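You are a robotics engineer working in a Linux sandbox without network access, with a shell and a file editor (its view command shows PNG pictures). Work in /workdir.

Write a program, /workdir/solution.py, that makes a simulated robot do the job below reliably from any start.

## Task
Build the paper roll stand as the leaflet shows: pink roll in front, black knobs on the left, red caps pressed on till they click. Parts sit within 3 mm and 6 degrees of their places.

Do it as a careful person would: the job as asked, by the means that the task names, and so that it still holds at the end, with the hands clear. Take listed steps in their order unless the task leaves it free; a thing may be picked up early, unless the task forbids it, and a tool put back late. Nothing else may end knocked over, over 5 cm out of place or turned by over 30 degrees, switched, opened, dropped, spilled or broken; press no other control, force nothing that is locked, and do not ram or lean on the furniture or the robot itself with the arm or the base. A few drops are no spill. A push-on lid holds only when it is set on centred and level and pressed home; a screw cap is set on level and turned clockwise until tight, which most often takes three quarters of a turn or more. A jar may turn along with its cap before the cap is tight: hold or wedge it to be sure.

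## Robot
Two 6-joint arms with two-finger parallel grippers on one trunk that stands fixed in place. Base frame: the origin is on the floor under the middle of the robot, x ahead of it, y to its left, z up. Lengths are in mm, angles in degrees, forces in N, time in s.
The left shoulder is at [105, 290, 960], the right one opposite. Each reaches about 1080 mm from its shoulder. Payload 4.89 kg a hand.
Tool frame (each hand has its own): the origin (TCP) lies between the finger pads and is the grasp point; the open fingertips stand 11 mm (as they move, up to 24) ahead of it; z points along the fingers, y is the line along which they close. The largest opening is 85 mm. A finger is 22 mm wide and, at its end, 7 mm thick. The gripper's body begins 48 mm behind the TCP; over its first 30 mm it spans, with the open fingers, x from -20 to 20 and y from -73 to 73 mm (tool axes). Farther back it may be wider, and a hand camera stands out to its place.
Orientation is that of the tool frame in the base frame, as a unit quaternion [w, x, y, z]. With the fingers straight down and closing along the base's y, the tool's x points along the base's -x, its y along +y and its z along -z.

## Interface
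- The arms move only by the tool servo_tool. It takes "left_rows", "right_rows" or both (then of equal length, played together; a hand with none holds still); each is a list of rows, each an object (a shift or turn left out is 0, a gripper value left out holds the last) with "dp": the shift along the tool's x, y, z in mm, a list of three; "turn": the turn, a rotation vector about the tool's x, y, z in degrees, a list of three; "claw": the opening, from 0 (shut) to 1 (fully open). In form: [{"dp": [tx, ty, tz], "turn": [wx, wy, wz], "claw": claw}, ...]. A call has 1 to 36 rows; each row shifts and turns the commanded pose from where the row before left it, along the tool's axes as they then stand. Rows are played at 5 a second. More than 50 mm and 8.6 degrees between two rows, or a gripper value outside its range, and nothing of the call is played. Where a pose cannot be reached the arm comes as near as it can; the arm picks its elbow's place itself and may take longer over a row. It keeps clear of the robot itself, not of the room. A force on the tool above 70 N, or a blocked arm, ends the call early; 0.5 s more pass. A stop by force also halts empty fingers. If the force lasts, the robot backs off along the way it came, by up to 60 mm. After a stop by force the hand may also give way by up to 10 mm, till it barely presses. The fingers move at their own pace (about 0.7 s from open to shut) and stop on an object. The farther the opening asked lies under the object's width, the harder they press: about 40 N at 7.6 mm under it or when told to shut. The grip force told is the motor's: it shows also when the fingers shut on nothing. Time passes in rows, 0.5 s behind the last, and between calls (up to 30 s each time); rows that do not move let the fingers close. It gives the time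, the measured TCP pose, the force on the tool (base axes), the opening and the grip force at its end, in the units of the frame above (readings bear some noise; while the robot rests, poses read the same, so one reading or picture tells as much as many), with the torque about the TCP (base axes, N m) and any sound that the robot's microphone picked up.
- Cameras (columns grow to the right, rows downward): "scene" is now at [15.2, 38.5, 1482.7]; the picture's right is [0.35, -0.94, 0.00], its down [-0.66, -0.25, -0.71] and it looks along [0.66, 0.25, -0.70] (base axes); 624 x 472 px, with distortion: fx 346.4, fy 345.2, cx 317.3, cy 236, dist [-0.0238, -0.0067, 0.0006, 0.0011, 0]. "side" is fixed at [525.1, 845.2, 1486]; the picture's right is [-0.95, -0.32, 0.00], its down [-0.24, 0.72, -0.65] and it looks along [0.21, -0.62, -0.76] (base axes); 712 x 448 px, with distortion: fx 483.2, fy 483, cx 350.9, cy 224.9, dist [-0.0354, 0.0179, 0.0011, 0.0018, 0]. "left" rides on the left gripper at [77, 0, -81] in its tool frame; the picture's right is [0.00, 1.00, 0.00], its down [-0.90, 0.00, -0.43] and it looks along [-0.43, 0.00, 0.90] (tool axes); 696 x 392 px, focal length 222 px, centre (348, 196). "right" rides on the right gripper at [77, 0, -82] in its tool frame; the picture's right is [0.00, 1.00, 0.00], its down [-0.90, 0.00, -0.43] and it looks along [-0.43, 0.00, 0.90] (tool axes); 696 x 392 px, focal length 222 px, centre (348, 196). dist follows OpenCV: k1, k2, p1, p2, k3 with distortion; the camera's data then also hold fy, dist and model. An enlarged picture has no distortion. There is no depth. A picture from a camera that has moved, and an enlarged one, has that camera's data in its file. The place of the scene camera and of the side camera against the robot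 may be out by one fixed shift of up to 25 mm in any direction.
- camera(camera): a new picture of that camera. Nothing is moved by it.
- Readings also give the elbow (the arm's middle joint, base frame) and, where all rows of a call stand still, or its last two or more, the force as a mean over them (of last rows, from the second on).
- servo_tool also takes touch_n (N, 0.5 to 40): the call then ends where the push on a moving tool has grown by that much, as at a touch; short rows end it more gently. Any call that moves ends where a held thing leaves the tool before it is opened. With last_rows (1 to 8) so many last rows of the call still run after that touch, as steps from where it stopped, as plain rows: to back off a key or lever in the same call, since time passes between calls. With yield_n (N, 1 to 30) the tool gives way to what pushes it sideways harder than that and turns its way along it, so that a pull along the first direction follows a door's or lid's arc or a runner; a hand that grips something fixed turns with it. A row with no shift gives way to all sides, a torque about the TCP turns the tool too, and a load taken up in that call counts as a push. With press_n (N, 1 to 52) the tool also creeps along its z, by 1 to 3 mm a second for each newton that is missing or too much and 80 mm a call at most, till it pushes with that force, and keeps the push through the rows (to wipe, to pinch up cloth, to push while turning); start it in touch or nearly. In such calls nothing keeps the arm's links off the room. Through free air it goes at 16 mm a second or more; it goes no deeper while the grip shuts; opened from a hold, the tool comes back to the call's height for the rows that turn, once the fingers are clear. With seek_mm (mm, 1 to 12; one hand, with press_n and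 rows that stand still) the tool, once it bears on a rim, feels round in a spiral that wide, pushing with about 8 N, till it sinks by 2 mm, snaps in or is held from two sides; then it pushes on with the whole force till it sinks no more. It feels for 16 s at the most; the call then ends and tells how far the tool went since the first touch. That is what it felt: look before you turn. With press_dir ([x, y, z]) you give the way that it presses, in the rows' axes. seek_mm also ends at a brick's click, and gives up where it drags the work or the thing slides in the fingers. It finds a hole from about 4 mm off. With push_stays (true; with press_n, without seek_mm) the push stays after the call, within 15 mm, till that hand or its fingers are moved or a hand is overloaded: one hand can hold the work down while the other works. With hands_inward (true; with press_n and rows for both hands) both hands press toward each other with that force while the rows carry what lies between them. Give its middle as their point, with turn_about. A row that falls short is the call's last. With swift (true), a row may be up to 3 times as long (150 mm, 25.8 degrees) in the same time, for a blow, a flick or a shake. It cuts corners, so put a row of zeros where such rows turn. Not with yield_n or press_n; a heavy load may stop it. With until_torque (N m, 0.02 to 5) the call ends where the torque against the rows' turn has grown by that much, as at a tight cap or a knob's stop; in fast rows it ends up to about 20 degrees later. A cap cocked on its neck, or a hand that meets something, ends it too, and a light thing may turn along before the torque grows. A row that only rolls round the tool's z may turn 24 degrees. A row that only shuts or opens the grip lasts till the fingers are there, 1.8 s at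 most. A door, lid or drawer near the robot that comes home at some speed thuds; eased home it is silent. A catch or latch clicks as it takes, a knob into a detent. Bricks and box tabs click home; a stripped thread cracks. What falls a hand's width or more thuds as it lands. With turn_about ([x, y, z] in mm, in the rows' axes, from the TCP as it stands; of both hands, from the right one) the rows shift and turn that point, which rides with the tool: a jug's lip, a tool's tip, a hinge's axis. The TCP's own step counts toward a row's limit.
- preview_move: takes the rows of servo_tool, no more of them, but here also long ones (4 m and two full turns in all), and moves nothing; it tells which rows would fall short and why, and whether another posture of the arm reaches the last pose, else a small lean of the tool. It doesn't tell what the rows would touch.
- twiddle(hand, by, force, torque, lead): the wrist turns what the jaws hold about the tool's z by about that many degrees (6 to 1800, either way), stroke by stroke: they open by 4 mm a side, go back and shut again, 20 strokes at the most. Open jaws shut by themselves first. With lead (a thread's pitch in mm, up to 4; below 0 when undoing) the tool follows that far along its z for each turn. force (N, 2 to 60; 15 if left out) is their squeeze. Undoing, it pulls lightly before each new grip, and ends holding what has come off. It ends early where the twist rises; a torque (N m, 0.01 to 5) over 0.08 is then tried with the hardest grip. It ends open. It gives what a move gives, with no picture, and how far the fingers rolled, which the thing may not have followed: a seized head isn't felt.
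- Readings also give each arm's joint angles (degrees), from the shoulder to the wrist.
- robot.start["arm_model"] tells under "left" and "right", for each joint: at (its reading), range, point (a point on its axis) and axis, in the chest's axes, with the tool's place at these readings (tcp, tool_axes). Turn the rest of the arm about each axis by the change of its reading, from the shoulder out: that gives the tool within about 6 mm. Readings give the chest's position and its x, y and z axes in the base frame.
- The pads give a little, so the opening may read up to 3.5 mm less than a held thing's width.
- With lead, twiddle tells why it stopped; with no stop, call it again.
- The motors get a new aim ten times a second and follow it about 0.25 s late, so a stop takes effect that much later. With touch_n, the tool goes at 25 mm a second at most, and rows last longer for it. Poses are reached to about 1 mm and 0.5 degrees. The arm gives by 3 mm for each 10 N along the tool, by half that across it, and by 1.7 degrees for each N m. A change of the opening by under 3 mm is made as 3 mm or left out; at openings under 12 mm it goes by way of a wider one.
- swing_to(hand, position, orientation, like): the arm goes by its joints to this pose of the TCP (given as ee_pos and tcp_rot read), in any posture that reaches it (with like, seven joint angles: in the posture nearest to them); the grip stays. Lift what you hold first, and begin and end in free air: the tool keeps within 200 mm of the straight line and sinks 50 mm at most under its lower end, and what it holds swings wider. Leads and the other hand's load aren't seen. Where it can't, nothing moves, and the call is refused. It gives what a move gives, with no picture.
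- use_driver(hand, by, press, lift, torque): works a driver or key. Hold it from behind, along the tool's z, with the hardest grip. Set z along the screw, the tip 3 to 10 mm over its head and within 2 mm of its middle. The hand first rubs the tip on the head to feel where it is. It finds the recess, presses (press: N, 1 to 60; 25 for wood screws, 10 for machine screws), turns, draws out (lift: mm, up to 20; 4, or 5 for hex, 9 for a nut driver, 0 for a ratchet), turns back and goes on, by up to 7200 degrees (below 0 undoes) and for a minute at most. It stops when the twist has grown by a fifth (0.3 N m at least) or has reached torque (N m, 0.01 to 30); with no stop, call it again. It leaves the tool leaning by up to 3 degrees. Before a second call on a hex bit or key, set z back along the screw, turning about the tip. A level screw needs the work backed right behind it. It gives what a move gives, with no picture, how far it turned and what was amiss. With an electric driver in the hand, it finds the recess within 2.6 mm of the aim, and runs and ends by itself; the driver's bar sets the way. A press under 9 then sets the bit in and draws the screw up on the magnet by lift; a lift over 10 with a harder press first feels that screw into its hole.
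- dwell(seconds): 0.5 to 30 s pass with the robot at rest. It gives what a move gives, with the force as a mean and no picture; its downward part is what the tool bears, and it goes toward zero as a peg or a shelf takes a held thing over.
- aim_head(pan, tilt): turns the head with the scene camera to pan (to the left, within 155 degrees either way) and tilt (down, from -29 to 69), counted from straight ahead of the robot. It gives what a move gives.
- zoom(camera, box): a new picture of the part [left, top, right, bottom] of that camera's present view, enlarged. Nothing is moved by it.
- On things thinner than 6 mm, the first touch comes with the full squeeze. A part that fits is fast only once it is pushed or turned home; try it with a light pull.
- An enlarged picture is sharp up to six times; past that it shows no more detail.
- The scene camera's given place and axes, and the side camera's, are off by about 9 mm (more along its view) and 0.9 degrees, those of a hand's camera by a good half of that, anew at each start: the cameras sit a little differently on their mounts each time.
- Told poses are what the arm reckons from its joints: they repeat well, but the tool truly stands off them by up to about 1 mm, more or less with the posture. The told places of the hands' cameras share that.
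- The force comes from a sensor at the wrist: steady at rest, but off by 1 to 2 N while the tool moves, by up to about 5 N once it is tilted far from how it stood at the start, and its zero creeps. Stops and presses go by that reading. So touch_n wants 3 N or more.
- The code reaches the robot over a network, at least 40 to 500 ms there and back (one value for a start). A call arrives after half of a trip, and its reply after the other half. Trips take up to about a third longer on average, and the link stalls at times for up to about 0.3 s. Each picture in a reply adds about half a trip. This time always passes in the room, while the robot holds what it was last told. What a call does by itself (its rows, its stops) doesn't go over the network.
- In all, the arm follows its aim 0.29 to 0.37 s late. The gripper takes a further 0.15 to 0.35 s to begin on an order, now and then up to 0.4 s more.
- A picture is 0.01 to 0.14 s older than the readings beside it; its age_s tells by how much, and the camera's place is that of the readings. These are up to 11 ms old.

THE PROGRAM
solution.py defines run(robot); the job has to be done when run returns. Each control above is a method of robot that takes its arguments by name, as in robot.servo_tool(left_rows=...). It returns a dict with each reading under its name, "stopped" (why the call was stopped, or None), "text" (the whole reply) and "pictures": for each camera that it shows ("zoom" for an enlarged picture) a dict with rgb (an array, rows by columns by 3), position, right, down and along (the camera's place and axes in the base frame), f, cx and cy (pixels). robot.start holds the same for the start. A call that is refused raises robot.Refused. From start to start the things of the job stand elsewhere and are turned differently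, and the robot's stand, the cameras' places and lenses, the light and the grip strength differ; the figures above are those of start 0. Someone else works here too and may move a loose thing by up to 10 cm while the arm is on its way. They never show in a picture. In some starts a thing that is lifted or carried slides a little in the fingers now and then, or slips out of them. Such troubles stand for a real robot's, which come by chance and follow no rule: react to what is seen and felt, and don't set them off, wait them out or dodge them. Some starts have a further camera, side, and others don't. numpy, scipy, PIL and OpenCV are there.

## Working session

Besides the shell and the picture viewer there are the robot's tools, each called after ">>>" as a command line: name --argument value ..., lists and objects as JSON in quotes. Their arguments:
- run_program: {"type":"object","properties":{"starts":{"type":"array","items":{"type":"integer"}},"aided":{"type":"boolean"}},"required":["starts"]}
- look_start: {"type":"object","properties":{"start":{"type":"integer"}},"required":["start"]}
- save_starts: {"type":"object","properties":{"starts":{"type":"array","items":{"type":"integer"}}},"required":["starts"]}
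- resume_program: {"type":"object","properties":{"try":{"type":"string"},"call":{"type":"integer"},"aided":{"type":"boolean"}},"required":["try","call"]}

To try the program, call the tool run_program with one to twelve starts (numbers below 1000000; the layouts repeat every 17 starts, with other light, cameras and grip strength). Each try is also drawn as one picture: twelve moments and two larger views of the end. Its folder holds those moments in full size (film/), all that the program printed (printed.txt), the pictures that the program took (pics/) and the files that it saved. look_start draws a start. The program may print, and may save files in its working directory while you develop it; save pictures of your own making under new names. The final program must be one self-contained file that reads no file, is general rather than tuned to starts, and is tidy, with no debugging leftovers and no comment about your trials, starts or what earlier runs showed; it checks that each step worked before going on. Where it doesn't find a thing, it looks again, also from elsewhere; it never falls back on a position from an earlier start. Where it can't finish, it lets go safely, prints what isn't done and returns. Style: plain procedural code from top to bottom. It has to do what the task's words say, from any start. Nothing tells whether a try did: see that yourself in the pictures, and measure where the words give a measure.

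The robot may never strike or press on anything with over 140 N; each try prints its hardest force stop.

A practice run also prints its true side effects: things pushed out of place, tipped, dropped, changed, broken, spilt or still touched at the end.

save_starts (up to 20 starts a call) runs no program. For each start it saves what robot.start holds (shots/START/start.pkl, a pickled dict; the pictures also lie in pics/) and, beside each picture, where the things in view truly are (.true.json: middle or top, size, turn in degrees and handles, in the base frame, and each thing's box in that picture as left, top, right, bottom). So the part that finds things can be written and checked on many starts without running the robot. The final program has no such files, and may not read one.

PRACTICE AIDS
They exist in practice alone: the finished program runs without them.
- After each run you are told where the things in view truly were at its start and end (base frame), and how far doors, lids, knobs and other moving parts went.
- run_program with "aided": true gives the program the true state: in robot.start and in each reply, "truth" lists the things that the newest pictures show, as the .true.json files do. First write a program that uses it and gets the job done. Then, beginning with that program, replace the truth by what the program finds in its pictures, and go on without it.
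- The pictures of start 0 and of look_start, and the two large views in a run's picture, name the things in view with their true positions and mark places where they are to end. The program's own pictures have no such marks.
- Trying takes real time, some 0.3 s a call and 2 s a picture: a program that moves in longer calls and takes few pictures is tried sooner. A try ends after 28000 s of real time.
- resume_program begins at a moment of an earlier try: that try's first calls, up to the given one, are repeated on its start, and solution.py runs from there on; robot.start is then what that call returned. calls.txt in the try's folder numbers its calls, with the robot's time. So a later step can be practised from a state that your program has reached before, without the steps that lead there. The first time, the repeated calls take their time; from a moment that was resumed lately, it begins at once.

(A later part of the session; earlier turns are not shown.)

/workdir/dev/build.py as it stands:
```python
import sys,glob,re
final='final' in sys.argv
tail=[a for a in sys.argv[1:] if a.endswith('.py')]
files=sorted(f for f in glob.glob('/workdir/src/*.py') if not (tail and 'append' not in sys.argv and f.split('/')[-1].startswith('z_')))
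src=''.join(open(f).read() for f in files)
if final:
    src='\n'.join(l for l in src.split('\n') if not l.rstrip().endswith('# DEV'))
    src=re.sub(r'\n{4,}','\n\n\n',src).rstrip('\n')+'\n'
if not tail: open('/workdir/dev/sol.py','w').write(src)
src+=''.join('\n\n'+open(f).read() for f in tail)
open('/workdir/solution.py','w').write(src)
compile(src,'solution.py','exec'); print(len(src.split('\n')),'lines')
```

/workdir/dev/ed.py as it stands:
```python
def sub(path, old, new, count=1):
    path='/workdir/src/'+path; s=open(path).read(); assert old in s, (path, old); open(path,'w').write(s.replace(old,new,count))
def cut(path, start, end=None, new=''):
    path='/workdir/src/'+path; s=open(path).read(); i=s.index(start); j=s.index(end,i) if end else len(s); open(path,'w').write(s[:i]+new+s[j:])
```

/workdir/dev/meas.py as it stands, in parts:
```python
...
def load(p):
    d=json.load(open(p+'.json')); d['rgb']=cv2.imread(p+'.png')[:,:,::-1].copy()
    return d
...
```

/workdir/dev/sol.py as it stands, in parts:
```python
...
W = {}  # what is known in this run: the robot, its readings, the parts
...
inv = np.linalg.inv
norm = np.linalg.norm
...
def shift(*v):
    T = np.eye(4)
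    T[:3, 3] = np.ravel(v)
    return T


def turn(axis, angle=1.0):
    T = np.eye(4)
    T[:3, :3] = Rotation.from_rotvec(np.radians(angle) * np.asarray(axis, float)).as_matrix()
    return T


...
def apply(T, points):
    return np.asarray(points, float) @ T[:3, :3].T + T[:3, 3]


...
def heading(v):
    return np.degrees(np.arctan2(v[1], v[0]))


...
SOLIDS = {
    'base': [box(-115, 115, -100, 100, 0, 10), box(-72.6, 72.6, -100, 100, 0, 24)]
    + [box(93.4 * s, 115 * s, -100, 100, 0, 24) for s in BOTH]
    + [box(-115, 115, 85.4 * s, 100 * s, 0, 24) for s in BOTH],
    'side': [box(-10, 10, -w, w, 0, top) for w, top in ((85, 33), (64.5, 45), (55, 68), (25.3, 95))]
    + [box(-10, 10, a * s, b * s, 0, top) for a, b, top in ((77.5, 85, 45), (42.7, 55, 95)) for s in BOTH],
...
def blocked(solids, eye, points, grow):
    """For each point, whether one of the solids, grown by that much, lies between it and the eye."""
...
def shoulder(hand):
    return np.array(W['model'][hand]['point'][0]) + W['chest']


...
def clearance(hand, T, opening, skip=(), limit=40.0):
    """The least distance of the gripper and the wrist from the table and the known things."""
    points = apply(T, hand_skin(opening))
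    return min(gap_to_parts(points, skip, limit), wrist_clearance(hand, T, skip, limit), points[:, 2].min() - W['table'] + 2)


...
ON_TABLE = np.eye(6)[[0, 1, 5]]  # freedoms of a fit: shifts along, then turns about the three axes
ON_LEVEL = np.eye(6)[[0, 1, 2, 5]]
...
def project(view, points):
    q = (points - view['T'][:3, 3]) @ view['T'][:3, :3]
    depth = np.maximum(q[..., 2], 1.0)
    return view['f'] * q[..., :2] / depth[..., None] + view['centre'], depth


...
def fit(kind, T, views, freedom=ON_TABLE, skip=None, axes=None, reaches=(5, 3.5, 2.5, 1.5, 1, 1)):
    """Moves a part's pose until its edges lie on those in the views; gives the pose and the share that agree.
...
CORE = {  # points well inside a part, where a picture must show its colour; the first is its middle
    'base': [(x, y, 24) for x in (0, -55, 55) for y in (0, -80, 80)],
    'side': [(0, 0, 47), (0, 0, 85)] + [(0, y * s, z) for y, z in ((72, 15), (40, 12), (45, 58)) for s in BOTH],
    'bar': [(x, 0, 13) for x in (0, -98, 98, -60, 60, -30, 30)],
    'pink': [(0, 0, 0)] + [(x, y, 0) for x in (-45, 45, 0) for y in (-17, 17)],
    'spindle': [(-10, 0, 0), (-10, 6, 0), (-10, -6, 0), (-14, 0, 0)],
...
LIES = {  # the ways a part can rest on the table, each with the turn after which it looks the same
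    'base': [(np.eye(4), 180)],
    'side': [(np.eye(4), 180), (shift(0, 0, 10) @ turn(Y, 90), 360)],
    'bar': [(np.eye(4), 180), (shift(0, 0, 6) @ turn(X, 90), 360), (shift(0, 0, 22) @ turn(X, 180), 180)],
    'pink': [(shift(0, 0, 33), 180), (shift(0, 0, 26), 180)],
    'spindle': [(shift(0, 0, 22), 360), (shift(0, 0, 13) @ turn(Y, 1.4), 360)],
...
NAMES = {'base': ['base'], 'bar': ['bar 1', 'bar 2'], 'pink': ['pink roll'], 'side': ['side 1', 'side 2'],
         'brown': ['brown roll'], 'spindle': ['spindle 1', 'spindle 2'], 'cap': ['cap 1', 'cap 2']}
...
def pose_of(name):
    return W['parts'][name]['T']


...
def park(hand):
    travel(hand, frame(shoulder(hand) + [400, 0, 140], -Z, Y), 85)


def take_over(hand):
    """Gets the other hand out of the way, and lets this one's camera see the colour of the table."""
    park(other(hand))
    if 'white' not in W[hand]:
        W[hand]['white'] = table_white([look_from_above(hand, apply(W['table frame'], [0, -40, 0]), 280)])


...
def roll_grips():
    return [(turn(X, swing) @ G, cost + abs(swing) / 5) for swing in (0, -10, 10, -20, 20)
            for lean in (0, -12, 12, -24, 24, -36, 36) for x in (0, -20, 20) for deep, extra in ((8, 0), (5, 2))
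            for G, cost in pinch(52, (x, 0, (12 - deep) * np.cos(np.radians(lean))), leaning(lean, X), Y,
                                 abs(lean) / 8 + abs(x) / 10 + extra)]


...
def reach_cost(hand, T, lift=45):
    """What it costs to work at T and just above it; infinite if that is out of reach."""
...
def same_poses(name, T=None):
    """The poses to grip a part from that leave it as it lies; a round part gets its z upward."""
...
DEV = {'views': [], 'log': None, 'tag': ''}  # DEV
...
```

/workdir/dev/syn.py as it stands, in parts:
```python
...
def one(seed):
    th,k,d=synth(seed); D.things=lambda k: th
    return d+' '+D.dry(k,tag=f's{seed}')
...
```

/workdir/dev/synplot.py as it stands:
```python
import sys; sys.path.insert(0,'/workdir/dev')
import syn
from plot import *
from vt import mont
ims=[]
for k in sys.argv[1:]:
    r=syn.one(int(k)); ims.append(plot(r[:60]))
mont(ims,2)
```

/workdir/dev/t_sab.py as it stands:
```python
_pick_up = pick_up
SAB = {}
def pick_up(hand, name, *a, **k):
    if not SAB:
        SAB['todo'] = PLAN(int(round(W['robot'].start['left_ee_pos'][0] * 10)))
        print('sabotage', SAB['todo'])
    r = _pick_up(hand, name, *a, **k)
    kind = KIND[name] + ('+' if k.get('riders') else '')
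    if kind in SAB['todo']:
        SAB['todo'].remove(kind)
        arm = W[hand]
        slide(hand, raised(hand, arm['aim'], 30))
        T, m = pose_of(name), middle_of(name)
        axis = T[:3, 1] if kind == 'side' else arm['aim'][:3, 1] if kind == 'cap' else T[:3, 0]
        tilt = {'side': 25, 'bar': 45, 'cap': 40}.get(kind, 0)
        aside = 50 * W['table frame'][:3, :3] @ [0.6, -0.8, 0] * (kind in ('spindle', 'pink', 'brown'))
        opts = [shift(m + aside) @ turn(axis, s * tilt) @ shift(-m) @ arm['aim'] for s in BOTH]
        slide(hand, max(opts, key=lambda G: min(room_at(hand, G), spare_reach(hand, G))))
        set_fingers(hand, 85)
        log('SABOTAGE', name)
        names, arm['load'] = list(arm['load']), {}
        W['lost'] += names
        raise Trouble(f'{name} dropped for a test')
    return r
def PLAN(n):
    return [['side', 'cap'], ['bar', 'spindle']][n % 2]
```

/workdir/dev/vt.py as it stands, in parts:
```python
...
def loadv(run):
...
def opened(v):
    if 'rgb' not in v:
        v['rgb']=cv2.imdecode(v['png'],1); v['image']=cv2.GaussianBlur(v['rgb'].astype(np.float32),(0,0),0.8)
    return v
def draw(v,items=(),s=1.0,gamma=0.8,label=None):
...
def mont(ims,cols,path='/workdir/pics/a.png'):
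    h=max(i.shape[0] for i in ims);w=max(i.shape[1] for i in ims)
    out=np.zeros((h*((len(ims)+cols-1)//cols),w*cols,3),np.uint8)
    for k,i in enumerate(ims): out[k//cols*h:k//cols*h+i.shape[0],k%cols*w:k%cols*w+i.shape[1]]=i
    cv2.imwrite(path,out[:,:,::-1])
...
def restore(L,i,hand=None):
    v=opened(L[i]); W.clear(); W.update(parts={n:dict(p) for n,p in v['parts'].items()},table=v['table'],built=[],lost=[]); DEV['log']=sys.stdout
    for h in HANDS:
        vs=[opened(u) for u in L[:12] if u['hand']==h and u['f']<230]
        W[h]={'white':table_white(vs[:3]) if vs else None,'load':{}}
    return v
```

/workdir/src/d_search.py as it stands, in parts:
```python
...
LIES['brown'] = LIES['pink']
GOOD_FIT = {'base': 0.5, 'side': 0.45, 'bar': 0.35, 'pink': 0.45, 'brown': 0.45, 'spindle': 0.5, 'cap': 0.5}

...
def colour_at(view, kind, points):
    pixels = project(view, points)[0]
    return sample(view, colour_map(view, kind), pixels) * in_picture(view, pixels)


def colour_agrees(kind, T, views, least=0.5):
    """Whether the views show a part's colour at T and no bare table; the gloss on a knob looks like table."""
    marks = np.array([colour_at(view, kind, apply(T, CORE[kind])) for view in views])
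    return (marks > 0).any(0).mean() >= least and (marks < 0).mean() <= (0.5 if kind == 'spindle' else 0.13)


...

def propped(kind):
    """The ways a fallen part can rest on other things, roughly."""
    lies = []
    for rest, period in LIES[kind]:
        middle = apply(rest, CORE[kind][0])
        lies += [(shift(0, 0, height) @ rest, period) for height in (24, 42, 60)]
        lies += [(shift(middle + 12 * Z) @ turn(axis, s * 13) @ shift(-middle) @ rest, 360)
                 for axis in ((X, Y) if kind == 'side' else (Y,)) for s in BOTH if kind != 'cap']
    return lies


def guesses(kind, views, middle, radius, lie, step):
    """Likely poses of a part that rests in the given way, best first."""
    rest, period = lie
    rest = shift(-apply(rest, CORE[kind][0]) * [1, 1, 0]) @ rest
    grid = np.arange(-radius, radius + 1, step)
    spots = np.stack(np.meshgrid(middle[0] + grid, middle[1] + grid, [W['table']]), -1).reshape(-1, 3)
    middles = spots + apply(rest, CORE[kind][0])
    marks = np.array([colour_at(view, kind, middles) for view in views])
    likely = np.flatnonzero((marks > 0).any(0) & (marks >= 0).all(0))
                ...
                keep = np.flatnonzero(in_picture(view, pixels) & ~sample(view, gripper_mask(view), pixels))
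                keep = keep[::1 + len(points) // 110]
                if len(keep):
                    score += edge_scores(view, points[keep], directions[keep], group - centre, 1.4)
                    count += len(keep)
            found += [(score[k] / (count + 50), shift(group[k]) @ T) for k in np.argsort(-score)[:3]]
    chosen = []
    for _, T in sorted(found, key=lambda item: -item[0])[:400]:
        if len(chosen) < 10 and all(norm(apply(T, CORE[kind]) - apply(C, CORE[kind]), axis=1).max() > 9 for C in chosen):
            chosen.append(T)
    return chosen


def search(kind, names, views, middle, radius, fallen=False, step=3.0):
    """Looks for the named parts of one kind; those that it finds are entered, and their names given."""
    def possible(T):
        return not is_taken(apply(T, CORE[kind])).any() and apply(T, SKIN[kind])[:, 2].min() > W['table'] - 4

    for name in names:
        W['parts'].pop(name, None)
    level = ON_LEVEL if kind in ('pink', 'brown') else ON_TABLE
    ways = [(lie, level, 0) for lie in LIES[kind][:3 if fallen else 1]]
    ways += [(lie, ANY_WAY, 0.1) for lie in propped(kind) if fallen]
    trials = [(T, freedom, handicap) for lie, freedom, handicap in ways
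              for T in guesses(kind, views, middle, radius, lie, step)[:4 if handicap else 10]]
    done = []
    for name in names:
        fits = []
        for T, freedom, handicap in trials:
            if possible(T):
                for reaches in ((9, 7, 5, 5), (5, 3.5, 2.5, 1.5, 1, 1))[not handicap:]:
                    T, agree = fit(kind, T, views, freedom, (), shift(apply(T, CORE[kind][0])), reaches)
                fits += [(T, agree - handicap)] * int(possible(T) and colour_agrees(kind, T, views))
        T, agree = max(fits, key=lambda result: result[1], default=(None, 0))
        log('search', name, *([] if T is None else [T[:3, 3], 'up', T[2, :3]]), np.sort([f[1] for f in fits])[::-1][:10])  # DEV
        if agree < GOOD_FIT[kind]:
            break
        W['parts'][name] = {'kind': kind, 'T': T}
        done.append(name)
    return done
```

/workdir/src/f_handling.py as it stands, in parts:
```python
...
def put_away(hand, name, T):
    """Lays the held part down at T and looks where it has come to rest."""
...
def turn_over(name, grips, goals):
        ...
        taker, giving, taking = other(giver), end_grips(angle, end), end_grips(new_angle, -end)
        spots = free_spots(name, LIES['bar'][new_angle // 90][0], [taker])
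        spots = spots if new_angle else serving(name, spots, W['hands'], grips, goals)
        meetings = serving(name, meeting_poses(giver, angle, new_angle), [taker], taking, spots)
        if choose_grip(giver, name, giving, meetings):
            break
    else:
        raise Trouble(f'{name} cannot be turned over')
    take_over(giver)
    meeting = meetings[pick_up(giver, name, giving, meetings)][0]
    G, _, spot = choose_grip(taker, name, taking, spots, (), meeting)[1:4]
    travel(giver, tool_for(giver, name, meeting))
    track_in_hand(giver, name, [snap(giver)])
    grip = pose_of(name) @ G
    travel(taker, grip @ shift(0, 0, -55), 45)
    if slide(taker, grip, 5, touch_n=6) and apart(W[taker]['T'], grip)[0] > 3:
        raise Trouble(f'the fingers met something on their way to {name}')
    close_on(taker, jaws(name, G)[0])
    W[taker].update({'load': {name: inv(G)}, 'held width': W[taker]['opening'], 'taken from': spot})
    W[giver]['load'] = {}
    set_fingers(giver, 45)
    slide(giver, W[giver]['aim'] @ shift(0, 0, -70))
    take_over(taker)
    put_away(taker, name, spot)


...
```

```bash
cd /workdir; cat /tmp/syn1.txt; sed -n '/SABOTAGE/,/not where/p' runs/024_start13/log.txt | grep -v "grip bar 1 0 none" | cut -c1-230 | head -48; echo; grep "search spindle" runs/024_start0/log.txt | cut -c1-200
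```

```text
R50/90 s103 right built 4 drags 3 t 245 cpu 46 TROUBLE there is no room to thread the pink roll @hang_roll>lay_out
[155|70] SABOTAGE bar 1
[155|70] TROUBLE bar 1 dropped for a test
[166|75] stand [-0.67 -1.21  0.48] [-0.24  0.24 -0.08] 0.78 view 22
[172|79] track bar 2 [0.86 0.07 0.  ] [0.   0.   0.15] 0.58 view 23
[172|79] search bar 1 [729.21 228.55 743.67] up [0. 1. 0.] [0.75 0.66 0.55 0.46 0.44 0.43 0.42 0.42 0.39 0.37]
[172|79] grip bar 1 84 3.28 [41.88 21.02 11.  ] z [-0.02  0.26 -0.97] room 3.24 3.24
[172|79] grip bar 1 34 6.36 [38.97 21.69 11.  ] z [-0.04  0.5  -0.87] room 3.55 3.55
[172|79] grip bar 2 120 3.08 [ 0.    0.   28.84] z [ 0.  0. -1.] room 8 8
[172|79] grip bar 2 0 none
[172|79] grip bar 1 215 none
[172|79] grip bar 1 188 8.92 [41.88 21.02 11.  ] z [-0.02  0.26 -0.97] room 3.24 8
[181|80] grip bar 1 188 8.92 [41.88 21.02 11.  ] z [-0.02  0.26 -0.97] room 3.24 8
[186|82] track bar 1 [ 0.49  0.   -0.06] [ 0.  -0.1 -0. ] 0.94 view 25
[190|84]     left {'touch_n': 6} [736.9 272.  764.9] F [-0.6  1.   2.8] w 29.3 
[192|85] closed 22.0 F [-0.3  0.3  1.6] 31.5
[194|86] lifted bar 1 F [ 0.1  0.6 -1.4] [-0.02, 0.05, 0.01]
[199|88]    as gripped 0.93 full 0.89
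[199|88] in hand bar 1 [ 0. -0. -0.] [ 0. -0. -0.] 0.93 view 26
[206|90]     right {'touch_n': 6} [555.5 -19.8 988.6] F [1.5 0.1 0.1] w 45.2 
[208|91] closed 12.0 F [1.1 0.7 1.4] 34.8
[219|95]     right {} [732.1 141.9 977.4] F [0.4 0.3 0.1] w 85.1 heard: thud, thud, thud
[223|98]    as gripped 0.0 full 0.0
[223|98] in hand bar 1 [0. 0. 0.] [ 0. -0.  0.] 0.0 view 28
[228|100]     right {'touch_n': 4} [769.9  23.9 761.3] F [0.1 0.3 0.5] w 85.1 
[232|104] track bar 1 [0. 0. 0.] [0. 0. 0.] 0.0 view 29
[232|104] TROUBLE bar 1 did not stay where it was laid
[245|109] stand [ 0.77  0.14 -0.09] [-0.21  0.24  0.  ] 0.78 view 30
[251|113] track cap 1 [ 0.    0.43 -0.58] [-0. -0. -0.] 0.69 view 31
[251|113] search bar 1 [619.7  197.94 777.36] up [ 0.1   0.99 -0.  ] [0.59 0.52 0.36]
[251|113] grip bar 1 84 0.67 [-58.    19.55  11.  ] z [-0.02  0.1  -0.99] room 4.73 4.73
[251|113] grip bar 1 64 0.57 [58.   19.55 11.  ] z [-0.02  0.1  -0.99] room 8 8
[251|113] grip bar 2 120 none
[251|113] grip bar 2 0 none
[251|113] grip bar 1 215 8.39 [-45.    19.55  11.  ] z [-0.02  0.1  -0.99] room 5.84 8
[257|114] grip bar 1 215 8.39 [-45.    19.55  11.  ] z [-0.02  0.1  -0.99] room 5.84 8
[262|116] track bar 1 [ 0.31 -0.01 10.59] [-0.   -0.04  0.  ] 0.47 view 33
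[262|116] TROUBLE bar 1 is not where it was

[13|9] search spindle 1 [635.93 593.46 761.22] up [0. 0. 1.] [0.75 0.47 0.41 0.31 0.3  0.27 0.26 0.17]
[13|9] search spindle 2 [683.69 602.17 761.22] up [0. 0. 1.] [0.47 0.41 0.31 0.3  0.27 0.17]
[38|13] search spindle 2 [683.63 601.91 761.22] up [0. 0. 1.] [0.44 0.4  0.28 0.23 0.19 0.18 0.17]
[54|19] search spindle 2 [683.82 601.46 761.22] up [0. 0. 1.] [0.44 0.38 0.36 0.3  0.22 0.22 0.19]
[80|28] search spindle 2 [683.43 601.64 761.2 ] up [0. 0. 1.] [0.39 0.29 0.29 0.25 0.25 0.24 0.18 0.18 0.18]
[95|32] search spindle 2 [682.88 601.17 761.2 ] up [0. 0. 1.] [0.67 0.28 0.26 0.24 0.2  0.19 0.18 0.17]
```

```bash
cd /workdir && cat > /tmp/a.py <<'E'
import sys; sys.path.insert(0,'/workdir/dev')
from vt import *
L=loadv('024_start0')
for v in L[:24]: print(v['id'],v['hand'],round(v['f']),v['T'][:3,3].round(),len(v['parts']),end=' | ')
P=[v for v in L if 'spindle 2' in v['parts']][0]['parts']
ims=[]
for i in (3,4,6,8):
    v=opened(L[i]); im=draw(v,[('spindle',P[n]['T']) for n in ('spindle 2',)],2.0)
    c=(project(v,apply(P['spindle 2']['T'],[[90,-20,0]]))[0][0]*2).astype(int); x=np.clip(c[0]-300,0,1392-600); y=np.clip(c[1]-150,0,784-300)
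    ims.append(im[y:y+300,x:x+600])
mont(ims,2)
E
python /tmp/a.py; grep -h "search spindle" runs/02[01]*/log.txt | cut -c1-90 | awk '{print $(NF-3),$(NF-2),$(NF-1),$NF}' | head -0; grep -h "search spindle" runs/0{19,20,21,24}*/log.txt | sed 's/.*\] \[\([0-9.]*\) *\([0-9.]*\).*/\1\/\2/' | tr '\n' ' '
```

```text
0 None 346 [  15.   38. 1483.] 0 | 1 left 444 [ 434.  435. 1154.] 0 | 2 right 444 [ 382. -420. 1181.] 0 | 3 left 222 [ 658.  455. 1061.] 0 | 4 left 222 [ 650.  195. 1062.] 0 | 5 left 222 [ 644.   -5. 1062.] 0 | 6 left 222 [ 579.  527. 1050.] 10 | 7 left 222 [ 559. -132. 1051.] 10 | 8 left 222 [ 533.  329. 1091.] 10 | 9 left 222 [ 525.   69. 1091.] 10 | 10 left 222 [ 719.  193. 1131.] 10 | 11 None 346 [  15.   38. 1483.] 10 | 12 left 444 [ 725.  193. 1120.] 9 | 13 right 444 [ 382. -420. 1181.] 9 | 14 left 222 [ 659.  456. 1060.] 9 | 15 left 222 [ 651.  195. 1061.] 9 | 16 left 222 [ 644.   -4. 1061.] 9 | 17 left 222 [ 583.  528. 1050.] 10 | 18 left 222 [ 560. -132. 1050.] 10 | 19 left 439 [519. 227. 995.] 16 | 20 left 222 [716.  49. 973.] 16 | 21 left 222 [ 755.  233. 1040.] 16 | 22 left 222 [ 751.   15. 1030.] 16 | 23 left 222 [ 631.  134. 1029.] 16 | 0.58/0.57 0.57/0.38 0.55/0.54 0.54/0.26 0.75/0.71 0.71/0.39 0.75/0.73 0.73/0.23 0.75/0.72 0.72/0.22 0.54/0.51 0.51/0.26 0.28/0.27 0.27/0.26 0.29/0.28 0.35/0.27 0.34/0.32 0.45/0.45 0.45/0.45 0.27/0.27 0.26/0.25 0.36/0.26 0.28/0.28 0.3/0.28 0.51/0.34 0.76/0.7 0.7/0.59 0.56/0.53 0.53/0.36 0.58/0.47 0.47/0.34 0.53/0.34 0.76/0.63 0.63/0.4 0.72/0.68 0.68/0.32 0.74/0.63 0.63/0.33 0.76/0.73 0.73/0.35 0.61/0.45 0.45/0.3 0.67/0.45 0.59/0.56 0.56/0.23 0.68/0.59 0.59/0.5 0.72/0.7 0.7/0.27 0.8/0.56 0.56/0.44 0.76/0.75 0.75/0.4 0.75/0.47 0.47/0.41 0.44/0.4 0.44/0.38 0.39/0.29 0.67/0.28 0.58/0.52 0.52/0.27 0.63/0.54 0.54/0.33 0.79/0.74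 0.74/0.42 0.64/0.4 
```

View /workdir/pics/a.png

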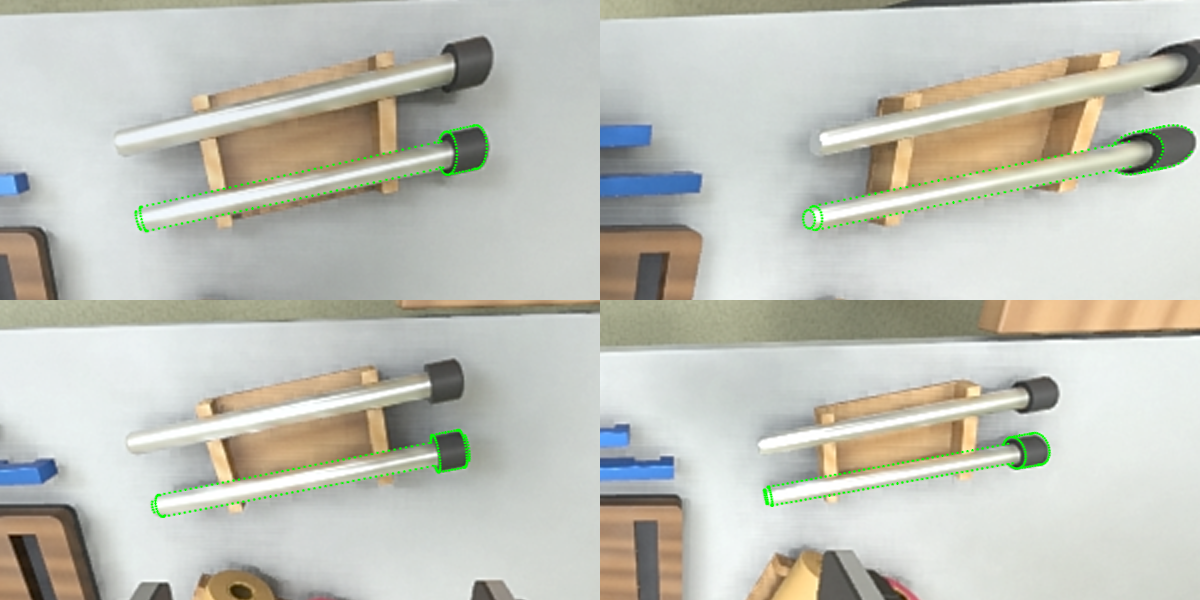

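```bash
cd /workdir && cat > /tmp/a.py <<'E'
import sys; sys.path.insert(0,'/workdir/dev')
from vt import *
import io,os
def first(run):
    L=[]
    with open(run+'/views.pkl','rb') as f:
        for i in range(30):
            try: L.append(pickle.load(f))
            except EOFError: break
    return L
for run in sorted(glob.glob('/workdir/runs/0[12][0149]_start*')):
    if not os.path.exists(run+'/views.pkl') or run.split('/')[-1][:3] not in ('019','020','021','024'): continue
    L=first(run); k=[i for i,v in enumerate(L) if 'spindle 2' in v['parts']]
    if not k: continue
    restore(L,k[0]); DEV['log']=io.StringIO()
    views=[opened(v) for v in L[:7] if v['hand'] and v['f']<230][:3]
    out=[]
    for n in NAMES['spindle']:
        T=pose_of(n); r=[]
        for a in (-1.5,-0.75,0,0.75,1.5):
            G=T@shift(-10,0,0)@turn(Z,a)@shift(10,0,0)
            r.append((fit('spindle',G,views,ON_TABLE,(),shift(apply(G,CORE['spindle'][0])))[1],fit('spindle',G,views,ON_TABLE,(),shift(apply(G,CORE['spindle'][0])),(1.5,1,1))[1],fit('spindle',G,views,ON_LEVEL,(),shift(apply(G,CORE['spindle'][0])),(2.5,1.5,1,1))[1]))
        r=np.array(r); out.append(f'{r[:,0].min():.2f}-{r[:,0].max():.2f} tight {r[:,1].max():.2f} lev {r[:,2].max():.2f}')
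    print(run[-11:],*out,sep=' | ')
E
OMP_NUM_THREADS=1 python /tmp/a.py
```

```text
019_start41 | 0.00-0.25 tight 0.34 lev 0.42 | 0.00-0.00 tight 0.49 lev 0.41
019_start43 | 0.00-0.00 tight 0.27 lev 0.31 | 0.00-0.32 tight 0.59 lev 0.38
019_start44 | 0.00-0.32 tight 0.38 lev 0.45 | 0.00-0.00 tight 0.34 lev 0.39
019_start45 | 0.00-0.37 tight 0.80 lev 0.62 | 0.00-0.00 tight 0.30 lev 0.68
019_start46 | 0.00-0.27 tight 0.74 lev 0.67 | 0.00-0.33 tight 0.49 lev 0.52
019_start50 | 0.00-0.00 tight 0.30 lev 0.69 | 0.00-0.61 tight 0.51 lev 0.48
019_start53 | 0.00-0.43 tight 0.36 lev 0.40 | 0.00-0.47 tight 0.36 lev 0.74
019_start55 | 0.00-0.00 tight 0.75 lev 0.31 | 0.00-0.90 tight 1.00 lev 0.67
020_start41 | 0.00-0.21 tight 0.22 lev 0.38 | 0.00-0.23 tight 0.24 lev 0.55
020_start44 | 0.00-0.64 tight 0.37 lev 0.42 | 0.00-0.47 tight 0.38 lev 0.60
020_start59 | 0.00-0.29 tight 0.39 lev 0.37 | 0.00-0.23 tight 0.27 lev 0.36
020_start64 | 0.00-0.26 tight 0.29 lev 0.59 | 0.00-0.38 tight 0.31 lev 0.36
020_start65 | 0.00-0.21 tight 0.68 lev 0.36 | 0.00-0.30 tight 0.36 lev 0.41
020_start70 | 0.00-0.41 tight 0.40 lev 0.44 | 0.00-0.00 tight 0.37 lev 0.43
021_start73 | 0.00-0.60 tight 0.27 lev 0.33 | 0.00-0.77 tight 1.00 lev 0.75
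021_start79 | 0.00-0.26 tight 1.00 lev 0.33 | 0.00-0.25 tight 0.58 lev 0.55
021_start82 | 0.00-0.47 tight 0.43 lev 0.48 | 0.00-0.62 tight 0.42 lev 0.46
021_start83 | 0.00-0.40 tight 0.66 lev 0.34 | 0.00-0.66 tight 0.66 lev 0.62
021_start84 | 0.00-0.00 tight 0.37 lev 0.43 | 0.00-0.40 tight 0.43 lev 0.75
/024_start0 | 0.00-0.89 tight 0.80 lev 0.80 | 0.00-0.81 tight 0.82 lev 0.37
024_start13 | 0.00-0.38 tight 0.68 lev 0.64 | 0.00-0.30 tight 0.49 lev 0.28
024_start16 | 0.00-0.00 tight 0.67 lev 0.68 | 0.00-0.94 tight 0.65 lev 1.00
/024_start8 | 0.00-0.31 tight 0.76 lev 0.38 | 0.00-0.31 tight 0.22 lev 0.40
```

```bash
cd /workdir && sed -i "s/ON_TABLE,(),/ON_TABLE,[n],/g; s/ON_LEVEL,(),/ON_LEVEL,[n],/g; s/print(run\[-11:\]/print(run[-2:]/" /tmp/a.py && OMP_NUM_THREADS=1 python /tmp/a.py
```

```text
41 | 0.36-0.58 tight 0.59 lev 0.61 | 0.39-0.58 tight 0.57 lev 0.58
43 | 0.38-0.55 tight 0.55 lev 0.56 | 0.39-0.55 tight 0.55 lev 0.56
44 | 0.39-0.76 tight 0.76 lev 0.77 | 0.44-0.71 tight 0.71 lev 0.70
45 | 0.41-0.75 tight 0.75 lev 0.75 | 0.43-0.73 tight 0.73 lev 0.74
46 | 0.75-0.75 tight 0.75 lev 0.75 | 0.42-0.72 tight 0.72 lev 0.75
50 | 0.38-0.54 tight 0.55 lev 0.57 | 0.45-0.53 tight 0.52 lev 0.55
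53 | 0.75-0.76 tight 0.76 lev 0.76 | 0.43-0.70 tight 0.70 lev 0.70
55 | 0.34-0.58 tight 0.57 lev 0.59 | 0.36-0.53 tight 0.53 lev 0.54
41 | 0.33-0.58 tight 0.58 lev 0.57 | 0.35-0.53 tight 0.52 lev 0.53
44 | 0.43-0.76 tight 0.77 lev 0.80 | 0.43-0.63 tight 0.64 lev 0.68
59 | 0.41-0.72 tight 0.72 lev 0.73 | 0.37-0.68 tight 0.68 lev 0.70
64 | 0.73-0.74 tight 0.75 lev 0.74 | 0.42-0.64 tight 0.66 lev 0.67
65 | 0.47-0.76 tight 0.77 lev 0.77 | 0.40-0.73 tight 0.73 lev 0.75
70 | 0.44-0.61 tight 0.61 lev 0.61 | 0.63-0.68 tight 0.67 lev 0.69
73 | 0.59-0.59 tight 0.60 lev 0.59 | 0.56-0.58 tight 0.57 lev 0.57
79 | 0.68-0.68 tight 0.67 lev 0.68 | 0.32-0.60 tight 0.61 lev 0.64
82 | 0.46-0.72 tight 0.73 lev 0.74 | 0.70-0.71 tight 0.70 lev 0.72
83 | 0.43-0.80 tight 0.80 lev 0.80 | 0.47-0.74 tight 0.74 lev 0.74
84 | 0.48-0.76 tight 0.76 lev 0.77 | 0.45-0.76 tight 0.76 lev 0.76
t0 | 0.41-0.75 tight 0.74 lev 0.75 | 0.51-0.69 tight 0.69 lev 0.69
13 | 0.36-0.59 tight 0.58 lev 0.62 | 0.36-0.52 tight 0.51 lev 0.55
16 | 0.63-0.63 tight 0.67 lev 0.68 | 0.54-0.57 tight 0.57 lev 0.58
t8 | 0.77-0.79 tight 0.79 lev 0.79 | 0.73-0.74 tight 0.74 lev 0.74
```

```bash
cd /workdir && python - <<'E'
import sys; sys.path.insert(0,'dev')
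from ed import *
sub('f_handling.py',"""    take_over(giver)
    meeting =""","""    take_over(taker)
    take_over(giver)
    meeting =""")
sub('f_handling.py',"""    take_over(taker)
    put_away(taker""","""    park(giver)
    put_away(taker""")
sub('d_search.py',"def guesses(kind, views, middle, radius, lie, step):","def guesses(kind, views, middle, radius, lie, step, most):")
sub('d_search.py',"""        if len(chosen) < 10 and all(""","""        if len(chosen) < most and all(""")
sub('d_search.py',"""            chosen.append(T)
    return chosen
""","""            chosen.append(T)
    if kind == 'spindle':  # a fit can stick at the gloss along the shaft
        chosen += [T @ turn(Z, a) for T in chosen[:4] for a in (-0.8, 0.8)]
    return chosen
""")
sub('d_search.py',"guesses(kind, views, middle, radius, lie, step)[:4 if handicap else 10]]","guesses(kind, views, middle, radius, lie, step, 4 if handicap else 10)]")
sub('d_search.py',"'spindle': 0.5, 'cap': 0.5}","'spindle': 0.45, 'cap': 0.5}")
sub('d_search.py',"def propped(kind):",'''def shows_twin(kind, T, views):
    """Whether a known part of the same kind lies in the line of sight and so accounts for the colour seen at T."""
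    points, hits, count = apply(T, CORE[kind]), 0, 0
    for view in views:
        shown = points[colour_at(view, kind, points) > 0]
        count += len(shown)
        for back in [inv(part['T']) for part in W['parts'].values() if part['kind'] == kind]:
            eye = apply(back, view['T'][:3, 3])
            hits += blocked(SOLIDS[kind], eye, 2 * apply(back, shown) - eye, 2).sum()
    return hits > 0.6 * count


def propped(kind):''')
sub('d_search.py',"""                fits += [(T, agree - handicap)] * int(possible(T) and colour_agrees(kind, T, views))
""","""                if possible(T) and colour_agrees(kind, T, views) and not (handicap and shows_twin(kind, T, views)):
                    fits.append((T, agree - handicap))
""")
E
python dev/build.py; cat > /tmp/a.py <<'E'
import sys; sys.path.insert(0,'/workdir/dev')
from vt import *
L=loadv('024_start13')
restore(L,31); W['right']['white']=W['left']['white']
search('bar',['bar 1'],[opened(L[31]),opened(L[32])],[770,24,740],200,True)
restore(L,23); search('bar',['bar 1'],[opened(L[23]),opened(L[24])],[716,228,740],200,True)
L=loadv('024_start0')
restore(L,6); search('spindle',NAMES['spindle'],[opened(L[i]) for i in (3,4,5)],[820,215,740],520)
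E
OMP_NUM_THREADS=1 python /tmp/a.py; cat /tmp/syn1.txt; sed -n '/SABOTAGE/,/SAVED frame/p' runs/024_start8/log.txt | grep "search\|closed" | cut -c1-120 | head -4;  for r in 0 16; do grep -A6 SABOTAGE runs/024_start$r/log.txt | grep "search" | cut -c1-140; done
```

```text
2212 lines
[0|0] search bar 1 []
[0|0] search bar 1 [729.21 228.55 743.67] up [0. 1. 0.] [0.75 0.66 0.52 0.47 0.46 0.45 0.42 0.39 0.37 0.36]
[0|0] search spindle 1 [635.93 593.46 761.22] up [0. 0. 1.] [0.74 0.74 0.74 0.47 0.46 0.44 0.4  0.4  0.4  0.4 ]
[0|0] search spindle 2 [683.66 602.11 761.22] up [0. 0. 1.] [0.47 0.46 0.44 0.4  0.38 0.35 0.34 0.32 0.22 0.2 ]
R50/90 s103 right built 4 drags 3 t 245 cpu 46 TROUBLE there is no room to thread the pink roll @hang_roll>lay_out
[139|71] search bar 1 [682.85 233.05 738.77] up [0. 0. 1.] [0.9  0.84 0.68 0.61 0.6  0.46 0.44 0.39 0.32 0.31]
[154|77] closed 12.0 F [ 0.2 -0.7  0.6] 35.0
[191|96] closed 12.0 F [ 1.  -0.8  0. ] 34.8
[291|145] search spindle 1 [613.03 530.57 751.85] up [-0.02  0.    1.  ] [0.64 0.4  0.35 0.32 0.3  0.3  0.29 0.29 0.26 0
[138|53] search side 1 [793.06  31.01 747.93] up [-0.93  0.    0.36] [0.66 0.66 0.66 0.66 0.66 0.28 0.28 0.27 0.27 0.26]
[680|315] search cap 1 [859.12 -45.89 739.05] up [1. 0. 0.] [0.77 0.67 0.67 0.66 0.56 0.53 0.5  0.47 0.45 0.42]
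[74|30] search side 1 [ 632.73 -602.71  739.18] up [0. 0. 1.] [0.76 0.54 0.35 0.29 0.27 0.26 0.25 0.25 0.24 0.24]
[664|301] search cap 1 [ 550.91 -785.84  761.32] up [-1.  0.  0.] [0.96 0.65 0.63 0.53 0.49 0.47 0.45 0.43 0.42 0.42]
```

```bash
cd /workdir && python - <<'E'
import sys; sys.path.insert(0,'dev')
from ed import *
sub('d_search.py',"for T in chosen[:4] for a in (-0.8, 0.8)]","for T in chosen for a in (-1.6, -0.8, 0.8, 1.6)]")
E
python dev/build.py; time OMP_NUM_THREADS=1 python /tmp/a.py | tail -2;  OMP_NUM_THREADS=1 python dev/synplot.py 103; grep "stand cost\|drag " dry/s103.txt | cut -c1-150
```

```text
2212 lines
[0|0] search spindle 1 [635.93 593.46 761.22] up [0. 0. 1.] [0.74 0.74 0.74 0.74 0.69 0.47 0.47 0.46 0.44 0.43]
[0|0] search spindle 2 [683.66 602.11 761.22] up [0. 0. 1.] [0.47 0.47 0.46 0.44 0.43 0.4  0.38 0.35 0.34 0.33]
[158|0] stand cost inf 8.25 8.25
[160|0] drag [ 744.76 -489.4 ] -43.0 -> [ 699.68 -469.22  740.  ] 0 grip [ -0.   -71.    58.34] [ 0.  0. -1.]
[176|0] drag [ 699.68 -469.22] -43.0 -> [ 699.68 -469.22  740.  ] -60.0 grip [ 0.   71.   50.69] [ 0.  0. -1.]
[199|0] drag [ 699.68 -469.22] -106.0 -> [ 679.68 -449.22  740.  ] 0 grip [-0.   71.   58.34] [ 0.  0. -1.]
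real	0m15.136s
user	0m11.618s
sys	0m0.096s
```

View /workdir/pics/a.png

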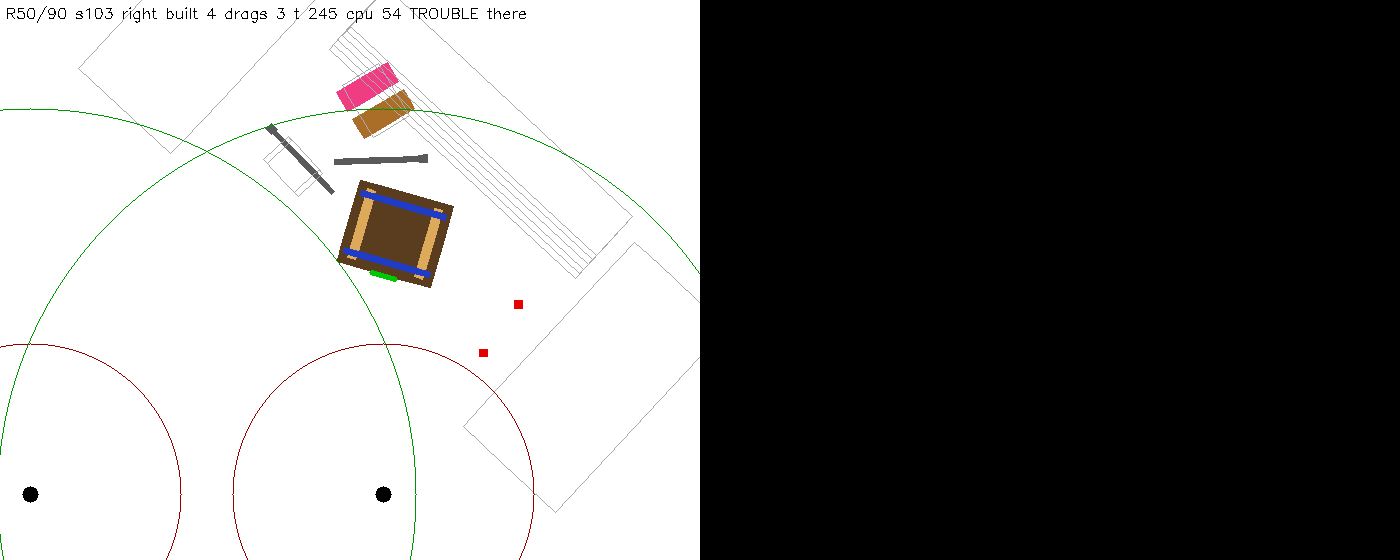

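```bash
cd /workdir && cat > /tmp/a.py <<'E'
import sys; sys.path.insert(0,'/workdir/dev')
from vt import *
L=loadv('024_start0')
good=L[19]['parts']['spindle 2']['T']
restore(L,6); views=[opened(L[i]) for i in (3,4,5)]
W['parts'].pop('spindle 1')
print(good[:3,3],heading(good[:,0]))
for T in guesses('spindle',views,[820,215,740],520,LIES['spindle'][0],3,10)[:10]:
    F,a=fit('spindle',T,views,ON_TABLE,(),shift(apply(T,CORE['spindle'][0])))
    print(T[:2,3],round(heading(T[:,0]),1),'->',F[:2,3],round(heading(F[:,0]),1),round(a,2),colour_agrees('spindle',F,views))
import syn
r=syn.one(103); T=same_poses('pink roll')[0]
print(norm((T[:3,3]-shoulder('right'))[:2]),sorted([(round(clearance('right',T@G,57,['pink roll'],8),1),round(clearance('right',T@G,57,['pink roll','leaflet'],8),1)) for G,c in roll_grips() if reach_cost('right',T@G)<99])[::-1][:8])
E
OMP_NUM_THREADS=1 python /tmp/a.py; cat /tmp/syn1.txt
```

```text
[682.88 601.17 761.2 ] -80.14459949904878
[683.33 603.28] -76.5 -> [683.77 602.17] -77.5 0.46 True
[634.82 594.17] -79.5 -> [635.93 593.46] -80.2 0.74 True
[691.31 597.09] -82.5 -> [691.   601.92] -82.4 0.4 True
[643.31 594.09] -82.5 -> [642.54 593.92] -82.1 0.4 True
[672.26  20.  ] 88.5 -> [671.16  16.96] 87.9 0.2 True
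[702.26  20.  ] 88.5 -> [706.56  16.65] 90.1 0.35 True
[710.74  20.  ] 91.5 -> [706.47  16.66] 89.9 0.32 True
[783.78 435.53] 121.5 -> [784.56 435.73] 122.7 0.27 True
[716.22 273.03] -94.5 -> [714.47 275.02] -93.5 0.24 True
[663.78  19.97] 85.5 -> [661.46  17.73] 85.0 0.22 True
969.8783162075717 [(np.float64(-3.6), np.float64(-3.6)), (np.float64(-3.6), np.float64(-3.6)), (np.float64(-5.4), np.float64(-5.4)), (np.float64(-5.4), np.float64(-5.4)), (np.float64(-6.2), np.float64(-6.2)), (np.float64(-6.2), np.float64(-6.2)), (np.float64(-7.8), np.float64(-6.2)), (np.float64(-8.3), np.float64(-8.3))]
R50/90 s103 right built 4 drags 3 t 245 cpu 46 TROUBLE there is no room to thread the pink roll @hang_roll>lay_out
```

```bash
cd /workdir && python - <<'E'
import sys; sys.path.insert(0,'dev')
from ed import *
sub('d_search.py',"a fit can stick at the gloss along the shaft","the gloss and the shadow along the shaft mislead about its heading")
sub('d_search.py',"for T in chosen for a in (-1.6, -0.8, 0.8, 1.6)]","for T in chosen[:3] for a in np.arange(-4.5, 5)]")
E
python dev/build.py; cat > /tmp/a.py <<'E'
import sys; sys.path.insert(0,'/workdir/dev')
from vt import *
L=loadv('024_start0')
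restore(L,6); search('spindle',NAMES['spindle'],[opened(L[i]) for i in (3,4,5)],[820,215,740],520)
E
export OMP_NUM_THREADS=1; python /tmp/a.py; cat /tmp/syn1.txt; pgrep -fa syn.py | head -3
```

```text
2212 lines
[0|0] search spindle 1 [635.93 593.46 761.22] up [0. 0. 1.] [0.75 0.74 0.74 0.74 0.74 0.69 0.68 0.68 0.47 0.47]
[0|0] search spindle 2 [683.44 601.73 761.22] up [0. 0. 1.] [0.69 0.68 0.68 0.47 0.47 0.46 0.44 0.43 0.42 0.4 ]
R50/90 s103 right built 4 drags 3 t 245 cpu 46 TROUBLE there is no room to thread the pink roll @hang_roll>lay_out
ok 99 of 100
```

```bash
cd /workdir && export OMP_NUM_THREADS=1; (for m in barmove sidemove capmove spindle roll; do echo == $m; python dev/dry2.py $m 34 | grep -v ' ok$' | cut -c1-170; done > /tmp/d2.txt 2>&1 &) ; python dev/build.py append dev/t_sab.py
```

```text
2240 lines
```

>>> run_program --starts '[13,12,2]'

```text
start 13: the program ran to its end; ended at 848 s after 382 calls; force stops 0; side effects: none; picture: runs/025_start13/film.png
truly, at the start (base frame, mm): roll stand base middle [867.0, 220.0, 752.0], turned -93.0 degrees; slotted side middle [773.0, 51.0, 787.0], turned -84.0 degrees; notched bar middle [638.0, 193.0, 751.0], turned -82.0 degrees; slotted side middle [753.0, -1.0, 787.0], turned -94.0 degrees; notched bar middle [716.0, 228.0, 751.0], turned -86.0 degrees; pink bag paper roll middle [870.0, 472.0, 775.0], turned -93.0 degrees; spindle middle [689.0, 478.0, 762.0], turned -9.0 degrees; brown bag paper roll middle [867.0, 397.0, 775.0], turned -93.0 degrees; spindle middle [737.0, 470.0, 762.0], turned 172.0 degrees; spindle cap middle [634.0, -87.0, 751.0], turned -105.0 degrees; spindle cap middle [773.0, -73.0, 751.0], turned 26.0 degrees; blue sleeve middle [667.0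, -245.0, 774.0], turned -90.0 degrees; spindle rest middle [713.0, 474.0, 751.0], turned -9.0 degrees; pink sleeve middle [755.0, -245.0, 774.0], turned -90.0 degrees; plain tube middle [667.0, -330.0, 787.0], turned -90.0 degrees; plain tube middle [755.0, -330.0, 787.0], turned -90.0 degrees
truly, at the end (base frame, mm): roll stand base middle [867.0, 220.0, 752.0], turned -93.0 degrees; slotted side middle [872.0, 303.0, 797.0], turned -93.0 degrees; notched bar middle [796.0, 223.0, 786.0], turned -93.0 degrees; slotted side middle [863.0, 137.0, 797.0], turned -93.0 degrees; notched bar middle [939.0, 216.0, 786.0], turned -93.0 degrees; pink bag paper roll middle [833.0, 222.0, 824.0], turned 177.0 degrees; spindle middle [833.0, 225.0, 826.0], turned 177.0 degrees; brown bag paper roll middle [901.0, 217.0, 824.0], turned 177.0 degrees; spindle middle [901.0, 223.0, 826.0], turned -3.0 degrees; spindle cap middle [827.0, 115.0, 826.0], turned 177.0 degrees; spindle cap middle [895.0, 113.0, 826.0], turned -3.0 degrees; paper roll stand leaflet middle [1131.0, 147.0, 873.0], turned -94.0 degrees; roll cradle middle [869.0, 434.0, 750.0], turned -92.0 degrees; plain tube middle [667.0, -330.0, 787.0], turned -90.0 degrees; spindle rest middle [713.0, 474.0, 751.0], turned -9.0 degrees; blue sleeve middle [667.0, -245.0, 774.0], turned -90.0 degrees
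sabotage ['bar', 'spindle']
build_in: bar 1 dropped for a test
hang_roll: spindle 1 dropped for a test
The stand is built.

start 12: the program ran to its end; ended at 1097 s after 490 calls; force stops 0; side effects: none; picture: runs/025_start12/film.png
truly, at the start (base frame, mm): roll stand base middle [863.0, 204.0, 752.0], turned -3.0 degrees; slotted side middle [769.0, 36.0, 787.0], turned -85.0 degrees; notched bar middle [653.0, 201.0, 751.0], turned -91.0 degrees; slotted side middle [723.0, -18.0, 787.0], turned -85.0 degrees; notched bar middle [698.0, 227.0, 751.0], turned -83.0 degrees; pink bag paper roll middle [861.0, 463.0, 775.0], turned -81.0 degrees; spindle middle [686.0, 493.0, 762.0], turned 0.0 degrees; brown bag paper roll middle [873.0, 389.0, 775.0], turned -81.0 degrees; spindle middle [734.0, 493.0, 762.0], turned -179.0 degrees; spindle cap middle [677.0, -86.0, 751.0], turned -100.0 degrees; spindle cap middle [898.0, -40.0, 751.0], turned -90.0 degrees; spindle rest middle [710.0, 493.0, 751.0], turned 0.0 degrees; blue sleeve middle [667.0, -245.0, 774.0], turned -90.0 degrees; pink sleeve middle [755.0, -245.0, 774.0], turned -90.0 degrees; roll cradle middle [867.0, 426.0, 750.0], turned -81.0 degrees; plain tube middle [667.0, -330.0, 787.0], turned -90.0 degrees
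truly, at the end (base frame, mm): roll stand base middle [806.0, 165.0, 752.0], turned -77.0 degrees; slotted side middle [788.0, 246.0, 797.0], turned 103.0 degrees; notched bar middle [737.0, 149.0, 786.0], turned -77.0 degrees; slotted side middle [825.0, 84.0, 797.0], turned 103.0 degrees; notched bar middle [875.0, 182.0, 786.0], turned 103.0 degrees; pink bag paper roll middle [773.0, 157.0, 824.0], turned -167.0 degrees; spindle middle [773.0, 161.0, 826.0], turned -167.0 degrees; brown bag paper roll middle [840.0, 173.0, 824.0], turned -167.0 degrees; spindle middle [839.0, 176.0, 826.0], turned 13.0 degrees; spindle cap middle [798.0, 54.0, 826.0], turned -167.0 degrees; spindle cap middle [864.0, 69.0, 826.0], turned -167.0 degrees; pink sleeve middle [755.0, -245.0, 774.0], turned -90.0 degrees; blue sleeve middle [667.0, -245.0, 774.0], turned -90.0 degrees; plain tube middle [667.0, -330.0, 787.0], turned -90.0 degrees; green sleeve middle [843.0, -245.0, 774.0], turned -90.0 degrees; roll cradle middle [867.0, 426.0, 750.0], turned -81.0 degrees
sabotage ['bar', 'spindle']
build_in: bar 1 dropped for a test
hang_roll: spindle 1 dropped for a test
The stand is built.

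start 2: the program ran to its end; ended at 1058 s after 481 calls; force stops 0; side effects: none; picture: runs/025_start2/film.png
truly, at the start (base frame, mm): roll stand base middle [911.0, 188.0, 752.0], turned 0.0 degrees; slotted side middle [832.0, 26.0, 787.0], turned -90.0 degrees; notched bar middle [681.0, 123.0, 751.0], turned -91.0 degrees; slotted side middle [782.0, -10.0, 787.0], turned -90.0 degrees; notched bar middle [735.0, 189.0, 751.0], turned -97.0 degrees; pink bag paper roll middle [901.0, 509.0, 775.0], turned -97.0 degrees; spindle middle [735.0, 453.0, 762.0], turned -1.0 degrees; brown bag paper roll middle [893.0, 434.0, 775.0], turned -97.0 degrees; spindle middle [783.0, 452.0, 762.0], turned 180.0 degrees; spindle cap middle [712.0, -85.0, 751.0], turned 149.0 degrees; spindle cap middle [872.0, -76.0, 751.0], turned 67.0 degrees; blue sleeve middle [717.0, -245.0, 774.0], turned -90.0 degrees; pink sleeve middle [805.0, -245.0, 774.0], turned -90.0 degrees; spindle rest middle [759.0, 453.0, 751.0], turned -1.0 degrees; plain tube middle [717.0, -330.0, 787.0], turned -90.0 degrees
truly, at the end (base frame, mm): roll stand base middle [837.0, 177.0, 752.0], turned -76.0 degrees; slotted side middle [817.0, 258.0, 797.0], turned 104.0 degrees; notched bar middle [768.0, 161.0, 786.0], turned -76.0 degrees; slotted side middle [857.0, 97.0, 797.0], turned 103.0 degrees; notched bar middle [906.0, 194.0, 786.0], turned -76.0 degrees; pink bag paper roll middle [804.0, 169.0, 824.0], turned -166.0 degrees; spindle middle [803.0, 174.0, 826.0], turned -166.0 degrees; brown bag paper roll middle [871.0, 185.0, 824.0], turned -166.0 degrees; spindle middle [869.0, 191.0, 826.0], turned -166.0 degrees; spindle cap middle [896.0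, 84.0, 826.0], turned 14.0 degrees; spindle cap middle [830.0, 67.0, 826.0], turned 14.0 degrees; paper roll stand leaflet middle [1177.0, 161.0, 873.0], turned -98.0 degrees; green sleeve middle [893.0, -245.0, 774.0], turned -90.0 degrees; pink sleeve middle [805.0, -245.0, 774.0], turned -90.0 degrees; blue sleeve middle [717.0, -245.0, 774.0], turned -90.0 degrees; plain tube middle [717.0, -330.0, 787.0], turned -90.0 degrees
sabotage ['bar', 'spindle']
bring_within_reach: bar 2 dropped for a test
bring_within_reach: bar 2 slipped out of the fingers
hang_roll: spindle 1 dropped for a test
The stand is built.
```

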